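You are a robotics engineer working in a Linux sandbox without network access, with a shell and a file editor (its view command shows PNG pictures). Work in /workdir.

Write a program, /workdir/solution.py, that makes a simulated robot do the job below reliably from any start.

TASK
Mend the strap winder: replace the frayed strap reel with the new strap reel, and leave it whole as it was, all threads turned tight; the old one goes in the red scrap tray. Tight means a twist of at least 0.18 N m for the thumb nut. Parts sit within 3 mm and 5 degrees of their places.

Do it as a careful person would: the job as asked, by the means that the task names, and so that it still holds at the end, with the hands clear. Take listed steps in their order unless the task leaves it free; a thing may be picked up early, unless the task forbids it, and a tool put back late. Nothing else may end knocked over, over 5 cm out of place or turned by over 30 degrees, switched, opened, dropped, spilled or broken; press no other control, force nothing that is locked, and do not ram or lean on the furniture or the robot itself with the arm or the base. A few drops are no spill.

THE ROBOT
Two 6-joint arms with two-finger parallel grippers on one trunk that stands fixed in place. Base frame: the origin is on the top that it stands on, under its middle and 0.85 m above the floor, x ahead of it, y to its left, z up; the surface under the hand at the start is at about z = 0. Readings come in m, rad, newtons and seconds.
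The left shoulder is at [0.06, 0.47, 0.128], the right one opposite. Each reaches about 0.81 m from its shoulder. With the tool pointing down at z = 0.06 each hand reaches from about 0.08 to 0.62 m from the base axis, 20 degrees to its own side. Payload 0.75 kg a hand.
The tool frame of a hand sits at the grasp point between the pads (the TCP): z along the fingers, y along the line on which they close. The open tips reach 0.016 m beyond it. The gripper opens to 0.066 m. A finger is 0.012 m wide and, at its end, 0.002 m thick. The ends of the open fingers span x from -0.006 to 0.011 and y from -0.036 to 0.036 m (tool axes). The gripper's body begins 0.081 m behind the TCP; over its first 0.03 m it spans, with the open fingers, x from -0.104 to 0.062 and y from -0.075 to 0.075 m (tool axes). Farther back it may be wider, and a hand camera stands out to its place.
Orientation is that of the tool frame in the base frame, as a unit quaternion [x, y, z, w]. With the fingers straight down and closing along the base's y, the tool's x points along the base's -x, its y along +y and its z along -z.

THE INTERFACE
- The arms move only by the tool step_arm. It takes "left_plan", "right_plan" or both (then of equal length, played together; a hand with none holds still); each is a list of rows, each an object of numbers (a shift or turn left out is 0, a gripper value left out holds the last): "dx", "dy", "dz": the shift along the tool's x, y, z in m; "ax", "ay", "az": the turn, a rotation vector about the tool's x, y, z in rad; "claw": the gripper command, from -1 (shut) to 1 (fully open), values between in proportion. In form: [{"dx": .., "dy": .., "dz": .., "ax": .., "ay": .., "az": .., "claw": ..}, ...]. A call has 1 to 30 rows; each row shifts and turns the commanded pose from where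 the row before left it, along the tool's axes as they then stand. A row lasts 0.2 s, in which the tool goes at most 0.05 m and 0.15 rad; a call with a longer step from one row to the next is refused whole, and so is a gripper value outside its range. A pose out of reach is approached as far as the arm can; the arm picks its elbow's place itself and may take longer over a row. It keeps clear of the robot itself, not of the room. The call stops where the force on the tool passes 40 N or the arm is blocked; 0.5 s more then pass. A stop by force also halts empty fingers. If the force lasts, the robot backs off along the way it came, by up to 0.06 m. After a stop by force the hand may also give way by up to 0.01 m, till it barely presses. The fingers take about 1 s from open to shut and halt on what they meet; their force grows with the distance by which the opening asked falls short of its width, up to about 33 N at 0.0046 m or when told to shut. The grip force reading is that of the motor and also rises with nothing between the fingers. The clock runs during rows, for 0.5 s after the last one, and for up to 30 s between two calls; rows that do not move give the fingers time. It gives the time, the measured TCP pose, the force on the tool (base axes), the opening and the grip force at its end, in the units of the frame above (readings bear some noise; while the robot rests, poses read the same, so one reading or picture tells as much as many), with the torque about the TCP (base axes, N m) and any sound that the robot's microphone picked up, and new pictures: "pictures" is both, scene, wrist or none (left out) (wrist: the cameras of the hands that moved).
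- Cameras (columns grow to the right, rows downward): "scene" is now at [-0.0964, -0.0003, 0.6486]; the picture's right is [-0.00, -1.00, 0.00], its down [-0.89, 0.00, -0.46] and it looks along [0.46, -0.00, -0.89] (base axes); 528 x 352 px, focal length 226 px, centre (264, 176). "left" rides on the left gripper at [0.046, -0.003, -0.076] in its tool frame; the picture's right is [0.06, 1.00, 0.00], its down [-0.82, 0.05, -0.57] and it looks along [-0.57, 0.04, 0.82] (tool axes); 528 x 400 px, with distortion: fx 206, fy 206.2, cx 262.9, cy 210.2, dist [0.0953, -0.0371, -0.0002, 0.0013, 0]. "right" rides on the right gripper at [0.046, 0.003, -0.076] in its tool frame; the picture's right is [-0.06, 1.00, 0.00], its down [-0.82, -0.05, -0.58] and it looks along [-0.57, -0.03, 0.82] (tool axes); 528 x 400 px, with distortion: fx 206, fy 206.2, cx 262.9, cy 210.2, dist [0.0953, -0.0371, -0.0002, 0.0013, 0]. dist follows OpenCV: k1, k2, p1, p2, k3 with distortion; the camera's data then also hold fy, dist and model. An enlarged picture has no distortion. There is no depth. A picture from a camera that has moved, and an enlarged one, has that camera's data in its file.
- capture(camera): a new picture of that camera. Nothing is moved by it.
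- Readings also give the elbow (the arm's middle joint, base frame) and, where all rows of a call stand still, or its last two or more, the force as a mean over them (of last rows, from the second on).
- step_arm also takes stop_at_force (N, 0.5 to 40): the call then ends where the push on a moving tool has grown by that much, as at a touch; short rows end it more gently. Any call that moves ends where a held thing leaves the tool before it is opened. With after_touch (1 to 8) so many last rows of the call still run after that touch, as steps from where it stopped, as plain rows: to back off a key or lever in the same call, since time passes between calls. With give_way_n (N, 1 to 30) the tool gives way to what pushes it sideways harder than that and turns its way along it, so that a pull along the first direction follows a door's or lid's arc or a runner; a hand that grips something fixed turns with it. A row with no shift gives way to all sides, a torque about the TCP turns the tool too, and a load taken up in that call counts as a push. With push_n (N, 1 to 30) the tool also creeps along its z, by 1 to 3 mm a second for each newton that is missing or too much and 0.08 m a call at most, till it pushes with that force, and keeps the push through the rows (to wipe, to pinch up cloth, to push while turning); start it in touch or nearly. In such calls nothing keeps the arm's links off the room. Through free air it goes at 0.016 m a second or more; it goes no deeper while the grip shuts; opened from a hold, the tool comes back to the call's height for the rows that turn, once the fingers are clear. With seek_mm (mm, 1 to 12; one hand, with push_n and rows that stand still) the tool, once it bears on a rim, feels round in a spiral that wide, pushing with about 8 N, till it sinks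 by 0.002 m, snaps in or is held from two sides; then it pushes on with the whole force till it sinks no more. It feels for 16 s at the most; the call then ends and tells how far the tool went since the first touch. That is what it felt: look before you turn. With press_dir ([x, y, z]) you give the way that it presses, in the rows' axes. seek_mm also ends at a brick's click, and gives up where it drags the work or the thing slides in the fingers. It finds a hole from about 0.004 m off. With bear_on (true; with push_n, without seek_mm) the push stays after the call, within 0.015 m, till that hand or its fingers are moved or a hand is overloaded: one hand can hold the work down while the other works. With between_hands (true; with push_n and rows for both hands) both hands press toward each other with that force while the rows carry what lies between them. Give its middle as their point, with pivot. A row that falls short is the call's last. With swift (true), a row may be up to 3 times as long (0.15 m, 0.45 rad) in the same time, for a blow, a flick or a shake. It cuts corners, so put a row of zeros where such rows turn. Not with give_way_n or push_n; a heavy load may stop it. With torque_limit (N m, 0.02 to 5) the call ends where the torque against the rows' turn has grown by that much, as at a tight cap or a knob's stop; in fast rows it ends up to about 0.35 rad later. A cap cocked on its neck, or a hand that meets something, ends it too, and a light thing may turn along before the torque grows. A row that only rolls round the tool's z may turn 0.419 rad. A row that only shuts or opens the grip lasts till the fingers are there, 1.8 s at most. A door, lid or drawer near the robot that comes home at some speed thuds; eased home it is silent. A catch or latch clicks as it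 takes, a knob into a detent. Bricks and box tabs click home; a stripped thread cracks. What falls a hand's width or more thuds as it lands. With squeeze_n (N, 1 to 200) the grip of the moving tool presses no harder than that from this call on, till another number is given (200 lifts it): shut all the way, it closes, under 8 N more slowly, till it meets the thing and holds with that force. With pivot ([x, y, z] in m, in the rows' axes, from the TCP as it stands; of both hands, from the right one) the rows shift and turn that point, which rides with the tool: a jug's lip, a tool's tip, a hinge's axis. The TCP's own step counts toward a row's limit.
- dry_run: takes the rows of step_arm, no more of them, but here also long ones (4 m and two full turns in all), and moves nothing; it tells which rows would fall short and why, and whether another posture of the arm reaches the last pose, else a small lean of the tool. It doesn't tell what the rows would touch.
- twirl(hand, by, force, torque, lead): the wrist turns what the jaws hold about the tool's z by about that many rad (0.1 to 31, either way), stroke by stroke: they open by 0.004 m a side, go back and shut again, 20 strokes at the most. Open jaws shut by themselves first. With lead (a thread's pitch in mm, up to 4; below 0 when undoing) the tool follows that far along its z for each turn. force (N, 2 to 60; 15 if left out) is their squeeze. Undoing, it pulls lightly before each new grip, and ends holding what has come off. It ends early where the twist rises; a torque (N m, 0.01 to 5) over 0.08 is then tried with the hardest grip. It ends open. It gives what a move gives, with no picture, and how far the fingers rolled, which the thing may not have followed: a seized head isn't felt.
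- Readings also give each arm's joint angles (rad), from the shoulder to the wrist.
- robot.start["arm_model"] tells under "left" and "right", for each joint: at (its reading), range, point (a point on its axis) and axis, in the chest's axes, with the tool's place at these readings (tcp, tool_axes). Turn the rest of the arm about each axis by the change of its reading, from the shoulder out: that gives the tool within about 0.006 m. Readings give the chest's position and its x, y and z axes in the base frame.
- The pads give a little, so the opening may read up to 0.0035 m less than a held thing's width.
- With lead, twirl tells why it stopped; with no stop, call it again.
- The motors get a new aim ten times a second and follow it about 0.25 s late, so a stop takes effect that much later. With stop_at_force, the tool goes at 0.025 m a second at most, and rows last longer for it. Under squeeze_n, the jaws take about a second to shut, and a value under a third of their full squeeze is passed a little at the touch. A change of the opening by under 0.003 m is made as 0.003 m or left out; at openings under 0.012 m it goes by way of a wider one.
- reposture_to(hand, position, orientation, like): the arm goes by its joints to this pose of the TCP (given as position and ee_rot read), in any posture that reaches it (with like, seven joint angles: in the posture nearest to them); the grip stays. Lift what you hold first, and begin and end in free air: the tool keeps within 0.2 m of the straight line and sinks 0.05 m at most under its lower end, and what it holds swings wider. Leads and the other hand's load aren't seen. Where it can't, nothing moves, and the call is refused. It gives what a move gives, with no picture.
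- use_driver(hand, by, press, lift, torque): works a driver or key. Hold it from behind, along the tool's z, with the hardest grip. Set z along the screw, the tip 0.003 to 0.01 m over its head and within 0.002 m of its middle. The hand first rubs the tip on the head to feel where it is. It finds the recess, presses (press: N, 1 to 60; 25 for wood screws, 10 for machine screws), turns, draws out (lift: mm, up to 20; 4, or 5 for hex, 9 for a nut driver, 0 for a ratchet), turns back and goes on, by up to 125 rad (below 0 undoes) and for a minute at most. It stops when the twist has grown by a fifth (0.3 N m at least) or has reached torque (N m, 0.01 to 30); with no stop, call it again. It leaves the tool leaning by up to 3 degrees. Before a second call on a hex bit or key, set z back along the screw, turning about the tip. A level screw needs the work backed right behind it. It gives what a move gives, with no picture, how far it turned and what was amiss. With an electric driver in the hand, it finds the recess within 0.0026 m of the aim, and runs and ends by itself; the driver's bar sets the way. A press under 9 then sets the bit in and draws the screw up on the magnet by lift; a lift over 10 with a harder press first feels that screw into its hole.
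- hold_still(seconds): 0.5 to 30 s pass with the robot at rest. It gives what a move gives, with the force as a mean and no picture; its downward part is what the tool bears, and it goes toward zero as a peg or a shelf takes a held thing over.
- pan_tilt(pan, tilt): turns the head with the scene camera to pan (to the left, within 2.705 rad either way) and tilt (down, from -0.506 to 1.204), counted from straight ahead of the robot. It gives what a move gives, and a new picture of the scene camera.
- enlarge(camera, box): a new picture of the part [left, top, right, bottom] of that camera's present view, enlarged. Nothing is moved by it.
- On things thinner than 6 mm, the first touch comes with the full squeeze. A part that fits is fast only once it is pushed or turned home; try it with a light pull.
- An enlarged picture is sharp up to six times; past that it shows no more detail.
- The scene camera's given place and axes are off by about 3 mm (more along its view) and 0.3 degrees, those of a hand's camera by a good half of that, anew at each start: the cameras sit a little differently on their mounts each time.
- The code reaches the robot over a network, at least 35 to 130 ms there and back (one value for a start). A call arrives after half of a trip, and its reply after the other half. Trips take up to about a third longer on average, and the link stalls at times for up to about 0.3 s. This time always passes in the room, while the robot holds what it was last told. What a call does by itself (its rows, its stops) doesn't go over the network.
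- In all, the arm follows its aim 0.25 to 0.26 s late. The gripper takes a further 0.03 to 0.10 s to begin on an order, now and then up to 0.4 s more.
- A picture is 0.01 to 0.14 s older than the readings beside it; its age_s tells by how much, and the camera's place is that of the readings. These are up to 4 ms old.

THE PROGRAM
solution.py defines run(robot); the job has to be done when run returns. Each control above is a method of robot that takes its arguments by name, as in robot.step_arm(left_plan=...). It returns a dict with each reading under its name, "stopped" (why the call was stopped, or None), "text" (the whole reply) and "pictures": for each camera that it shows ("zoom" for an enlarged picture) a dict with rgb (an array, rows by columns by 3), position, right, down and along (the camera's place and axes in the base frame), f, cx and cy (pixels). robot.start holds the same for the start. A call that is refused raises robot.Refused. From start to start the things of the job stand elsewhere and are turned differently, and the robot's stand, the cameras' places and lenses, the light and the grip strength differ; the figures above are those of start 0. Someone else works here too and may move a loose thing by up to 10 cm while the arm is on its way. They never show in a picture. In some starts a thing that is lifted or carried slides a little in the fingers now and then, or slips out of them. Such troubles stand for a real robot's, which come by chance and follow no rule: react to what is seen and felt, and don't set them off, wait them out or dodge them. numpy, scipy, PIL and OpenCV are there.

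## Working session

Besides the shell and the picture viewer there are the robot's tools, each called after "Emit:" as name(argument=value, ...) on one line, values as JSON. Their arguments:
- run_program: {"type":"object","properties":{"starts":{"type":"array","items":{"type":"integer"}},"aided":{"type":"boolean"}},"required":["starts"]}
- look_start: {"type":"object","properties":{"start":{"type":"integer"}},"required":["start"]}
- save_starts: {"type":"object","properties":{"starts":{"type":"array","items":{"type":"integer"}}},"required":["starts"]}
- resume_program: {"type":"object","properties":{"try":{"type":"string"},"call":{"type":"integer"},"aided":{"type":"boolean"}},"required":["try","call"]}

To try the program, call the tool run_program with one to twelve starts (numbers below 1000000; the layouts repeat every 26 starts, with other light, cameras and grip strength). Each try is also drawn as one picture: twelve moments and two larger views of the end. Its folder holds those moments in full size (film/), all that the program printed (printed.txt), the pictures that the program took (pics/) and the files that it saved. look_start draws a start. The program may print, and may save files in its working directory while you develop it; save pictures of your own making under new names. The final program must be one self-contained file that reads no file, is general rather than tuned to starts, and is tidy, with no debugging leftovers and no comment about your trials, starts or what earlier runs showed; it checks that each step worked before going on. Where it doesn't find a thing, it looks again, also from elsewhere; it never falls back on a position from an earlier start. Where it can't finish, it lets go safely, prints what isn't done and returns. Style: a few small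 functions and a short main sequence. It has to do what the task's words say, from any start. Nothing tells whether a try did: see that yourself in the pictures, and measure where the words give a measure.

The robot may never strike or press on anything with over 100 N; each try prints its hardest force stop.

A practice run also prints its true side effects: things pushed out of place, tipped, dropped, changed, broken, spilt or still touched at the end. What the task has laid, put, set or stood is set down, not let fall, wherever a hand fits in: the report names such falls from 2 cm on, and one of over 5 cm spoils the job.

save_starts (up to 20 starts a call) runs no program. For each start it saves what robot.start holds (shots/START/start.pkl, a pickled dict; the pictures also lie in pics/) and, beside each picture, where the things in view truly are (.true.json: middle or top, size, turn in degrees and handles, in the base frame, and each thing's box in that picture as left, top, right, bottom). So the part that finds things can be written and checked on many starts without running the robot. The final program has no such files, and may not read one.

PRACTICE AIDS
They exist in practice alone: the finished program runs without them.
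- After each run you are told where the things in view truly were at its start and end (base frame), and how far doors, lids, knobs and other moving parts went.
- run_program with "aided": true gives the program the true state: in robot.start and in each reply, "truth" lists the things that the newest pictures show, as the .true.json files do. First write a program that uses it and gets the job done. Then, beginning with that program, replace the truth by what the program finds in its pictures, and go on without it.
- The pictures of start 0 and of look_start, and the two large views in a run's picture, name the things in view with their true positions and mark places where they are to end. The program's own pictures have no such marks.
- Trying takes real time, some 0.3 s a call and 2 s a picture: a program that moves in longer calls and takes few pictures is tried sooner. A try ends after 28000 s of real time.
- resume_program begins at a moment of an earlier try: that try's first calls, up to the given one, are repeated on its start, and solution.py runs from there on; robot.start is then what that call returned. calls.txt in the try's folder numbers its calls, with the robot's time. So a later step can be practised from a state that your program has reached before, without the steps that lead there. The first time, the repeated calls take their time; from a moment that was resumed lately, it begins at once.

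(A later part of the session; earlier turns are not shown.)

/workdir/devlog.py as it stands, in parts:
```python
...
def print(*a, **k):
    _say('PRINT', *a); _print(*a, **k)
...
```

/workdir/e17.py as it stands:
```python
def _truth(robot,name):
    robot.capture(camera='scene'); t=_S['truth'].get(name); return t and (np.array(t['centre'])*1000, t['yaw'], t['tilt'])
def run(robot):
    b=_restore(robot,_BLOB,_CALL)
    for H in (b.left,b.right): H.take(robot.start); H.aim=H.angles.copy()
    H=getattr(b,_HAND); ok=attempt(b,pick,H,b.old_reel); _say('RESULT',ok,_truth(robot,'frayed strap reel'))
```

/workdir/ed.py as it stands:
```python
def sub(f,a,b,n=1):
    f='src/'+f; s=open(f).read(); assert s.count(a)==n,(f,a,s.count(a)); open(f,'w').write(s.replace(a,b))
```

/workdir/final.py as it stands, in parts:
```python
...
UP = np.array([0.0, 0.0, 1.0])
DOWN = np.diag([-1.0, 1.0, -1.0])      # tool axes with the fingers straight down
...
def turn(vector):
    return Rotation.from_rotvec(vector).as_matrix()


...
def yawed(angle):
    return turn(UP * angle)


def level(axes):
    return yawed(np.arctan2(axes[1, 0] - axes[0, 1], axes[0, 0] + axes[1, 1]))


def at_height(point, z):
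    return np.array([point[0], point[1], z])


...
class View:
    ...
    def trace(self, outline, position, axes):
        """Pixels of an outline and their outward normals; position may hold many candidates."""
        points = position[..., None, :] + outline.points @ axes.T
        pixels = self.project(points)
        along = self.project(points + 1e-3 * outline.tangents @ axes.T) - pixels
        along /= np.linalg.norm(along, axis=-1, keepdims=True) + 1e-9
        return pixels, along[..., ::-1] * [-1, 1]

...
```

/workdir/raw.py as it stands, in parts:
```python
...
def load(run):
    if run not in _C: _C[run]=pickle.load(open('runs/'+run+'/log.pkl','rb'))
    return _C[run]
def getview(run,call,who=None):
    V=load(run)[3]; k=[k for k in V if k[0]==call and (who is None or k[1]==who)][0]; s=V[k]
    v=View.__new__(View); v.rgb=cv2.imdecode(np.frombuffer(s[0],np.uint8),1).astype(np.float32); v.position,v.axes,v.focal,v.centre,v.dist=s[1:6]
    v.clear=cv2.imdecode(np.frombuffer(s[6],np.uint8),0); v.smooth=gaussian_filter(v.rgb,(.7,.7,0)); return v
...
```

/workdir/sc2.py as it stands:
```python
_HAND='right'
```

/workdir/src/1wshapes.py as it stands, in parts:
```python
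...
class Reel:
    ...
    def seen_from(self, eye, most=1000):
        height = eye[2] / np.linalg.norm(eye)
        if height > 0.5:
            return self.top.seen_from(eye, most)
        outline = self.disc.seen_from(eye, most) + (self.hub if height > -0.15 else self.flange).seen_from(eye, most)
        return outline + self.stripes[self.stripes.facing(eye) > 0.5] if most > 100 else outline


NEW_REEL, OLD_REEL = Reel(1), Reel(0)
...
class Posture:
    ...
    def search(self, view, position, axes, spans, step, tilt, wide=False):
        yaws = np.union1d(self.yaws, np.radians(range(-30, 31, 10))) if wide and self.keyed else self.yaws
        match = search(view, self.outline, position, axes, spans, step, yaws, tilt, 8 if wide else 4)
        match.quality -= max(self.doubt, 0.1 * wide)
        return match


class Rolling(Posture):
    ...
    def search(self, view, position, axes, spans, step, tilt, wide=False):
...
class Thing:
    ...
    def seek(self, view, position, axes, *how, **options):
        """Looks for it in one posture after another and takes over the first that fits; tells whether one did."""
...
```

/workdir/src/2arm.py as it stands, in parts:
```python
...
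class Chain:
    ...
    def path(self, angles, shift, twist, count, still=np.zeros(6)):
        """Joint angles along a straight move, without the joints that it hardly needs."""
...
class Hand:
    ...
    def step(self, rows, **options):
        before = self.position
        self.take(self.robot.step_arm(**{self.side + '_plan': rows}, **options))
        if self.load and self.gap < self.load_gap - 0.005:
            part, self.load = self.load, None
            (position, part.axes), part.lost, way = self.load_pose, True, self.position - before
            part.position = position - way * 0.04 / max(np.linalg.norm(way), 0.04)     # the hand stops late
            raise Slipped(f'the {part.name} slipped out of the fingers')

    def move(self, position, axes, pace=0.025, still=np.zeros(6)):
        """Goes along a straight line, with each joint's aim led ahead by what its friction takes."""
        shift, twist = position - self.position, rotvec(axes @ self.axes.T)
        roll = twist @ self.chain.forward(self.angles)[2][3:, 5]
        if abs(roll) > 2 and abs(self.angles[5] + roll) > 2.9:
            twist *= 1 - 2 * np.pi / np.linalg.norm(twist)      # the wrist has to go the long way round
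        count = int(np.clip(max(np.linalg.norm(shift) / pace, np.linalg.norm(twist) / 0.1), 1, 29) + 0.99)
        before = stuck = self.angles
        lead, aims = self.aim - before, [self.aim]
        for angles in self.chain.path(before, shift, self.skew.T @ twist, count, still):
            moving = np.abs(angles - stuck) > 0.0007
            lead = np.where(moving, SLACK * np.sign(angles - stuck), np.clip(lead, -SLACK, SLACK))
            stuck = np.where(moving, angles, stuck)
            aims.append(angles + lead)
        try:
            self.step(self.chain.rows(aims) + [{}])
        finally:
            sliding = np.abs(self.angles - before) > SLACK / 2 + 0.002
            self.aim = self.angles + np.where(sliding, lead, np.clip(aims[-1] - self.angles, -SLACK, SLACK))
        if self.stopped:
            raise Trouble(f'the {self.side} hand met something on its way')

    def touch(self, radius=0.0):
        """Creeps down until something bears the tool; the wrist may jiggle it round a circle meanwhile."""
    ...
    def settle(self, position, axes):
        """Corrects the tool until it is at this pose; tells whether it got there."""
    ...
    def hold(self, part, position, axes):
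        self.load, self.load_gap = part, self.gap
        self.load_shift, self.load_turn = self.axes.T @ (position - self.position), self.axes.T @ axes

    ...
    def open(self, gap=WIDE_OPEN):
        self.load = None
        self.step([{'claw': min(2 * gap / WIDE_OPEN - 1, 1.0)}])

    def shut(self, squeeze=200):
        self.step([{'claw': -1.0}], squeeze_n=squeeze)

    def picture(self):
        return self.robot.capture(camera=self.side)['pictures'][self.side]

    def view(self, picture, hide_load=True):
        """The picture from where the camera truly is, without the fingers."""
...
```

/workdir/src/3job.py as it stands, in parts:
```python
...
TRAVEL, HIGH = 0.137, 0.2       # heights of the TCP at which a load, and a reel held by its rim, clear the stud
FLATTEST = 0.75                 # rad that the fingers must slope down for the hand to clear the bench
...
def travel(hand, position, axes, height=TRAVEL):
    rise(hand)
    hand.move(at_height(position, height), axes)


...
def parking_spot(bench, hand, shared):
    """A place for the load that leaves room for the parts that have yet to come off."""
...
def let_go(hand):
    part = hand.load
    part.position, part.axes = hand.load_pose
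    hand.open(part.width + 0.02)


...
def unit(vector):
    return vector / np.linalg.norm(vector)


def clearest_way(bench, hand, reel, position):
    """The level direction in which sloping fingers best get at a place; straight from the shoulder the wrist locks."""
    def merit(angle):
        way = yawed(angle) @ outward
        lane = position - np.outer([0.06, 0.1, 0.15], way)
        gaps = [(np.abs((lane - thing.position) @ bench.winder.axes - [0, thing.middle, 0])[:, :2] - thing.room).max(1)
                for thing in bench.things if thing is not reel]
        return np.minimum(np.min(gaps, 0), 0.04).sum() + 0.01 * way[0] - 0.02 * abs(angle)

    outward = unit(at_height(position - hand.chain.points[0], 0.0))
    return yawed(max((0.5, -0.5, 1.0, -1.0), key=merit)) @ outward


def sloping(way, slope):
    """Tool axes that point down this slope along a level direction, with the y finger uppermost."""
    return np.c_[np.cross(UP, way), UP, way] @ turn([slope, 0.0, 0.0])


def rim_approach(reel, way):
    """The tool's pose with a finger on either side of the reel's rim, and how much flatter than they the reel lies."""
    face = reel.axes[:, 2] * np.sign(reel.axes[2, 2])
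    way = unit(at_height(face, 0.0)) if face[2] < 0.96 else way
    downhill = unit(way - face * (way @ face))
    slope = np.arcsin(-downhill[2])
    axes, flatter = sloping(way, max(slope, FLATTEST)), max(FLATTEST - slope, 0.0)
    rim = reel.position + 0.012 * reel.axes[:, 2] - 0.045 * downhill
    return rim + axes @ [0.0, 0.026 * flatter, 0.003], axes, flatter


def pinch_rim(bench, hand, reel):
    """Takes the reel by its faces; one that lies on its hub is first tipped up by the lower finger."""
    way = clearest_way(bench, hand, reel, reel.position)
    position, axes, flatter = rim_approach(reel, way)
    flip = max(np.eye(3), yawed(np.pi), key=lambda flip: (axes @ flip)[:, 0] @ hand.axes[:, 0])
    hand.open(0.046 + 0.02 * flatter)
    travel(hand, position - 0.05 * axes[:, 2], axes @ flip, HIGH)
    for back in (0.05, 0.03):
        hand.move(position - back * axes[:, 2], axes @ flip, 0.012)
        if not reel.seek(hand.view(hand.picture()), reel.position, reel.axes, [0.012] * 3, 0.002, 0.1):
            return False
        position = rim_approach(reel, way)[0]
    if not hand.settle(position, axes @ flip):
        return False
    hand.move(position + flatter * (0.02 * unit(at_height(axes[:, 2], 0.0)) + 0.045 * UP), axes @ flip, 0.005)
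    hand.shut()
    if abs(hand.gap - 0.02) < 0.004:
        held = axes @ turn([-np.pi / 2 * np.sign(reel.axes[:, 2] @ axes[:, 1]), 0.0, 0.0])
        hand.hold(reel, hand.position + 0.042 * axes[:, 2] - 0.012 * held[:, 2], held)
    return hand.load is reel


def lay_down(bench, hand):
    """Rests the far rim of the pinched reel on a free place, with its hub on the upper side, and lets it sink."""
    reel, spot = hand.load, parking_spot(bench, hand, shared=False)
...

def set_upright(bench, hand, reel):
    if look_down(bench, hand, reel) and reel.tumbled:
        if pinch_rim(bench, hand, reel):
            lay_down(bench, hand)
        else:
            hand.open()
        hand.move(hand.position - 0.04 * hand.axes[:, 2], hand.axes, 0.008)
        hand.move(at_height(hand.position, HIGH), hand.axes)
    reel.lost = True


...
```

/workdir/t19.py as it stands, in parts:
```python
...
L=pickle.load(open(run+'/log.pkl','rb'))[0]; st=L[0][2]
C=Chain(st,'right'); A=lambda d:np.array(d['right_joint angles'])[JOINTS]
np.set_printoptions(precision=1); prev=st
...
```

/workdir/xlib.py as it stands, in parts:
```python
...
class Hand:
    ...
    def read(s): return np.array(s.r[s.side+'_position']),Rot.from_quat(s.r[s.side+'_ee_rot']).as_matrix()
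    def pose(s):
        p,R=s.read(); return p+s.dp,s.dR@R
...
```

```bash
cd /workdir && cat > tr.sh <<'EOF'
#!/bin/bash
d=${1:-$(ls -d runs/* | tail -1)}; sed 's/  */ /g; s/ F \[[^]]*\]//; s/; the commanded.*//; s/\[ /[/g' $d/trace.txt | cut -c1-${W:-160}
EOF
chmod +x tr.sh; ./tr.sh | head -44
```

```text
 0 162.0 STOP stopped in row 4 (right hand): the held thing left the tool
 0 162.0 pick right frayed reel
 0 162.0 find_again right frayed reel
 97 164.9 mv r [267.9 -38.4 200. ] err [1.2 -2.6 -5.4] [0.1 -0.1 0.1] gap 0.0656
 98 164.9 see look_down OLD_REEL q0.49 s0.96 at [280.6 -86.4 50.8] d [12.7 -48. 15.8] rot [3.9 40.8 1.5] true [311. -33. 38.] y-164.0 t90 FAIL
 98 164.9 see look_down OLD_REEL q0.86 s1.00 at [313.6 -48.6 56.6] d [45.7 -10.2 11.6] rot [83. 33.7 -9.4] true [311. -33. 38.] y-164.0 t90 
 98 164.9 set_upright right frayed reel
 100 179.9 mv r [313.6 -48.6 200. ] err [0.8 0.5 4.8] [0.4 -0.1 -0.4] gap 0.0656
 101 179.9 see look_down OLD_REEL q0.48 s1.00 at [289.2 -88.6 90.6] d [-24.4 -40. 55.6] rot [31.3 -1.2 0.9] true [311. -33. 38.] y-164.0 t90 FAIL
 101 179.9 see look_down OLD_REEL q0.89 s1.00 at [306. -25.1 55.8] d [-7.6 23.5 10.8] rot [-84.9 -26.3 -0.9] true [311. -33. 38.] y-164.0 t90 
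 101 179.9 pinch_rim right frayed reel
 103 195.3 mv r [310. -38.3 200. ] err [-2.8 2.5 0.2] [-0.2 0.3 -0.1] gap 0.0456
 104 197.1 mv r [310. -38.3 147.6] err [2.7 -1.1 0.3] [0.2 0.1 0.2] gap 0.0456
 105 197.1 see pinch_rim OLD_REEL q0.76 s1.00 at [308.4 -22.7 55.1] d [2.4 2.4 -0.7] rot [1.5 0.4 -0.1] true [311. -33. 38.] y-164.0 t90 
 106 198.5 mv r [312.6 -36.6 126.5] err [-0.4 0.4 1.5] [0.2 -0.1 0.2] gap 0.0456
 107 198.5 see pinch_rim OLD_REEL q0.76 s1.00 at [309.2 -22.7 55.4] d [0.8 -0. 0.3] rot [-1.2 -0.3 -0.5] true [311. -33. 38.] y-164.0 t90 
 108 200.8 mv r [312.8 -35.2 97.1] err [-1. 1.9 -0.4] [0.1 -0.2 0. ] gap 0.0456
 109 201.7 mv r [312.7 -34.9 96.7] err [-1.6 -0.2 -0.5] [-0.8 -0.2 0.2] gap 0.0454
 110 202.7 mv r [312.8 -35.2 97.1] err [-1.3 0.2 -0.5] [0.1 0.7 0. ] gap 0.0457
 111 203.8 shut 0.0216 29.7 Mz -0.01 at [313.5 -35.3 96.3]
 111 203.8 lay_down right
 112 206.4 mv r [313.5 -35.3 200. ] err [0.6 -0.9 -4. ] [-0.4 0.1 -0. ] gap 0.0216
 113 207.4 mv r [314.1 -36.2 196. ] err [-0.5 0.9 0.2] [0.4 0. 0. ] gap 0.0216
 114 211.6 mv r [180.5 -4.5 200. ] err [0.6 0.5 -5.5] [-0.7 -0.4 -0.2] gap 0.0216
 115 214.2 mv r [180.5 -4.5 139. ] err [-1.1 -0.4 3.4] [0.3 0.3 0.2] gap 0.0215
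 116 215.8 mv r [180.5 -4.5 99. ] err [-1.4 0.3 0.3] [0.4 -0.3 -0. ] gap 0.0215
 117 218.8 touch r () at [179.1 -3.9 70. ] load [201. 3.4 32.9]
 117 218.8 let_go right
 119 221.8 mv r [151.5 -12.9 97.3] err [3.3 0. 0.9] [0.2 -0.5 0.1] gap 0.0515
 120 223.6 mv r [154.8 -12.8 200. ] err [-3.3 -2.8 -1.5] [-0. -0.1 -0.1] gap 0.0515
 120 223.6 find_again right frayed reel
 122 229.5 mv r [180.5 -4.5 200. ] err [2.1 2.7 -1.3] [-0.1 0.3 0.4] gap 0.066
 123 229.5 see look_down OLD_REEL q0.75 s1.00 at [179.4 -3.3 20.2] d [-1.1 1.2 -14.8] rot [-1.3 -4.5 0.1] true [181. -2. 9.] y-143.0 t180 
 123 229.5 see look_down OLD_REEL q1.00 s1.00 at [177.7 -2.6 46. ] d [-2.8 1.9 1. ] rot [-1.9 -1.9 4.1] true [181. -2. 9.] y-143.0 t180 
 123 229.5 set_upright right frayed reel
 125 242.3 mv r [177.7 -2.6 200. ] err [-1.1 0.3 -0.2] [-0.3 0.3 -0.1] gap 0.066
 126 242.3 see look_down OLD_REEL q0.73 s1.00 at [179.6 -3.6 20.3] d [1.9 -1. -14.7] rot [-1.4 -5. -0. ] true [181. -2. 9.] y-143.0 t180 
 126 242.3 see look_down OLD_REEL q0.99 s1.00 at [177.7 -2.6 47. ] d [0. -0.1 2. ] rot [-3.2 -0.3 8. ] true [181. -2. 9.] y-143.0 t180 
 126 242.3 pinch_rim right frayed reel
 128 258.2 mv r [115. -24.4 200. ] err [1.7 -0.7 3.7] [-6.7 3.6 4.7] gap 0.061
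 128 258.2 mv r [115. -24.4 81.6] err [1.7 -0.7 122.1] [-6.7 3.6 4.7] gap 0.061
 128 258.2 PRINT Trouble: a place is out of reach.
 129 258.2 RESULT False (array([181., -2., 27.]), -143.0, 180)
```

```bash
cd /workdir && python3 - <<'EOF'
import pickle,numpy as np
L=pickle.load(open('runs/032_start102/log.pkl','rb'))[0]
for i,(n,k,d) in enumerate(L):
    if n=='step_arm' and i+95 in (114,115,116,125,128): print(i+95,np.round(d['right_joint angles'],2).tolist())
from ed import sub
sub('1wshapes.py','''        outline = self.disc.seen_from(eye, most) + (self.hub if height > -0.15 else self.flange).seen_from(eye, most)
''','''        hub = self.hub.seen_from(eye, most)
        if eye[2] < 0.022:             # the disc hides all of the hub that does not stand out beyond its rim
            rays = eye - hub.points
            hub = hub[np.linalg.norm((hub.points + rays * (0.022 - hub.points[:, 2:]) / rays[:, 2:])[:, :2], axis=1) > 0.046]
        outline = self.disc.seen_from(eye, most) + hub
        if height < -0.15:
            outline += self.flange.seen_from(eye, most)
''')
sub('2arm.py','''    def move(self, position, axes, pace=0.025, still=np.zeros(6)):
        """Goes along a straight line, with each joint's aim led ahead by what its friction takes."""
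''','''    def route(self, position, axes, pace=0.025, still=np.zeros(6)):
''')
sub('2arm.py','''        before = stuck = self.angles
        lead, aims = self.aim - before, [self.aim]
        for angles in self.chain.path(before, shift, self.skew.T @ twist, count, still):
''','''        return self.chain.path(self.angles, shift, self.skew.T @ twist, count, still)

    def leeway(self, position, axes):
        """How far the joints would be from their limits at this pose."""
        try:
            return np.abs(self.chain.limits.T - self.route(position, axes)[-1]).min()
        except Trouble:
            return -1.0

    def move(self, position, axes, *how, **options):
        """Goes along a straight line, with each joint's aim led ahead by what its friction takes."""
        before = stuck = self.angles
        lead, aims = self.aim - before, [self.aim]
        for angles in self.route(position, axes, *how, **options):
''')
s=open('src/3job.py').read()
a=s.index('def clearest_way('); b=s.index('def set_upright(')
s=s[:a]+'''def sloping(way, slope):
    """Tool axes that point down this slope along a level direction, with the y finger uppermost."""
    way = unit(at_height(way, 0.0))
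    return np.c_[np.cross(UP, way), UP, way] @ turn([slope, 0.0, 0.0])


def flat_approaches(hand, position):
    """Tool axes for getting at a place with sloping fingers; straight from the shoulder the wrist would lock."""
    return [sloping(yawed(angle) @ (position - hand.chain.points[0]), FLATTEST) for angle in (0.4, -0.4, 0.9, -0.9)]


def roomiest(bench, hand, reel, position, choices):
    """The tool axes that keep the hand clearest of the other things, the trunk and the limits of its joints."""
    def merit(axes):
        lane = position - np.outer([0.08, 0.14, 0.2], axes[:, 2])
        gaps = [(np.abs((lane - thing.position) @ bench.winder.axes - [0, thing.middle, 0])[:, :2] - thing.room).max(1)
                for thing in bench.things if thing is not reel] + [np.hypot(*lane.T[:2]) - 0.13]
        leeway = hand.leeway(position - 0.06 * axes[:, 2], axes)
        return np.minimum(np.min(gaps, 0), 0.04).sum() + 0.5 * min(leeway, 0.3) + 0.01 * axes[0, 2]

    return max(choices, key=merit)


def rim_position(reel, axes):
    """Where the TCP goes to have a finger on either side of the rim, and how much flatter than they the reel lies."""
    face = reel.axes[:, 2] * np.sign(reel.axes[2, 2])
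    downhill, flatter = unit(axes[:, 2] - face * (axes[:, 2] @ face)), np.arcsin(abs(axes[:, 2] @ face))
    rim = reel.position + 0.012 * reel.axes[:, 2] - 0.045 * downhill
    return rim + axes @ [0.0, 0.026 * flatter * np.sign(axes[:, 1] @ face), 0.003], flatter


def pinch_rim(bench, hand, reel):
    """Takes the reel by its faces; one that lies on its hub is first tipped up by the lower finger."""
    face = reel.axes[:, 2] * np.sign(reel.axes[2, 2])
    choices = flat_approaches(hand, reel.position) if face[2] > 0.96 else [sloping(face, max(np.arccos(face[2]), FLATTEST))]
    axes = roomiest(bench, hand, reel, reel.position, choices + [choice @ yawed(np.pi) for choice in choices])
    position, flatter = rim_position(reel, axes)
    hand.open(0.046 + 0.02 * flatter)
    for back in (0.1, 0.05, 0.03):
        hand.move(position - back * axes[:, 2], axes, 0.012)
        if reel.seek(hand.view(hand.picture()), reel.position, reel.axes, [0.012] * 3, 0.002, 0.1):
            position = rim_position(reel, axes)[0]
    if hand.settle(position, axes):
        hand.move(position + flatter * (0.02 * unit(at_height(axes[:, 2], 0.0)) + 0.045 * UP), axes, 0.005)
        hand.shut()
        if abs(hand.gap - 0.02) < 0.004:
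            held = axes @ turn([-np.pi / 2 * np.sign(reel.axes[:, 2] @ axes[:, 1]), 0.0, 0.0])
            hand.hold(reel, hand.position + 0.042 * axes[:, 2] - 0.012 * held[:, 2], held)
    return hand.load is reel


def lay_down(bench, hand):
    """Rests the far rim of the pinched reel on a free place, with its hub on the upper side, and lets it sink."""
    reel, spot, hub_up = hand.load, parking_spot(bench, hand, shared=False), yawed(np.pi * (hand.load_turn[1, 2] < 0))
    try:
        hand.move(at_height(hand.position, HIGH), hand.axes, 0.012)
        travel(hand, spot, level(hand.axes @ DOWN) @ DOWN, HIGH)
        axes = roomiest(bench, hand, reel, spot + UP * 0.04, [choice @ hub_up for choice in flat_approaches(hand, spot)])
        for height in (HIGH, 0.09):
            hand.move(spot + UP * height, axes, 0.012)
    finally:
        if hand.load:
            hand.touch()
            let_go(hand)
    reel.position, reel.axes = spot, np.eye(3)


'''+s[b:]
open('src/3job.py','w').write(s)
EOF
./mk.sh res.py sc2.py e17.py; cat > t35.py <<'EOF'
from raw import *
from multiprocessing import Pool
import sys
def job(a):
    run,call=a; v=getview(run,call); s=[s for s in load(run)[2] if s[0]==call][0]; out=[]
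    for seed in range(3):
        p=np.array([.311,-.033,.045])+np.random.default_rng(seed).normal(0,.015,3)*[1,1,0]
        m=search(v,OLD_REEL,p,DOWN,(.05,.05,.003),.004,tilt=2.4,count=150); out.append(f'q{m.quality:.2f} n{m.axes[:,2].round(1).tolist()} {(m.position+.018*m.axes[:,2]-[.311,-.033,.056])*1000}')
    return run,call,*out
with Pool(2) as p:
    for r in p.map(job,[('032_start102',c) for c in (98,101,105,107)],1): print(*r)
EOF
python3 t35.py
```

```text
114 [1.3, 0.42, 0.0, 1.09, 0.04, 1.62, -0.56]
115 [1.6, 0.26, 0.0, 1.7, -0.87, 1.08, 0.15]
116 [1.61, 0.33, 0.0, 1.76, -0.94, 1.01, 0.27]
125 [1.3, 0.42, 0.0, 1.07, 0.05, 1.64, 1.32]
128 [1.73, 0.16, 0.0, 1.59, -0.71, 1.31, 3.05]
1271 final.py
032_start102 98 q0.91 n[-0.3, 1.0, -0.0] [-2.8  1.9  0.9] q0.91 n[-0.3, 1.0, -0.0] [-2.8  2.   1.1] q0.91 n[-0.3, 1.0, -0.0] [-2.8  2.   1.1]
032_start102 101 q0.94 n[-0.3, 1.0, 0.0] [-2.2  1.8 -0. ] q0.93 n[-0.3, 1.0, 0.0] [-1.8  1.8 -0.8] q0.71 n[-0.3, 1.0, -0.0] [16.7  7.   1.7]
032_start102 105 q0.90 n[-0.3, 1.0, 0.0] [-1.7  2.4 -0.3] q0.89 n[-0.3, 1.0, 0.0] [-1.7  2.4 -0. ] q0.88 n[-0.3, 1.0, 0.0] [-2.   2.2  0.3]
032_start102 107 q0.91 n[-0.3, 1.0, 0.0] [-1.4  3.3 -0.6] q0.86 n[-0.3, 1.0, 0.0] [-3.1  3.  -0.9] q0.90 n[-0.3, 1.0, 0.0] [-2.2  3.  -0. ]
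```

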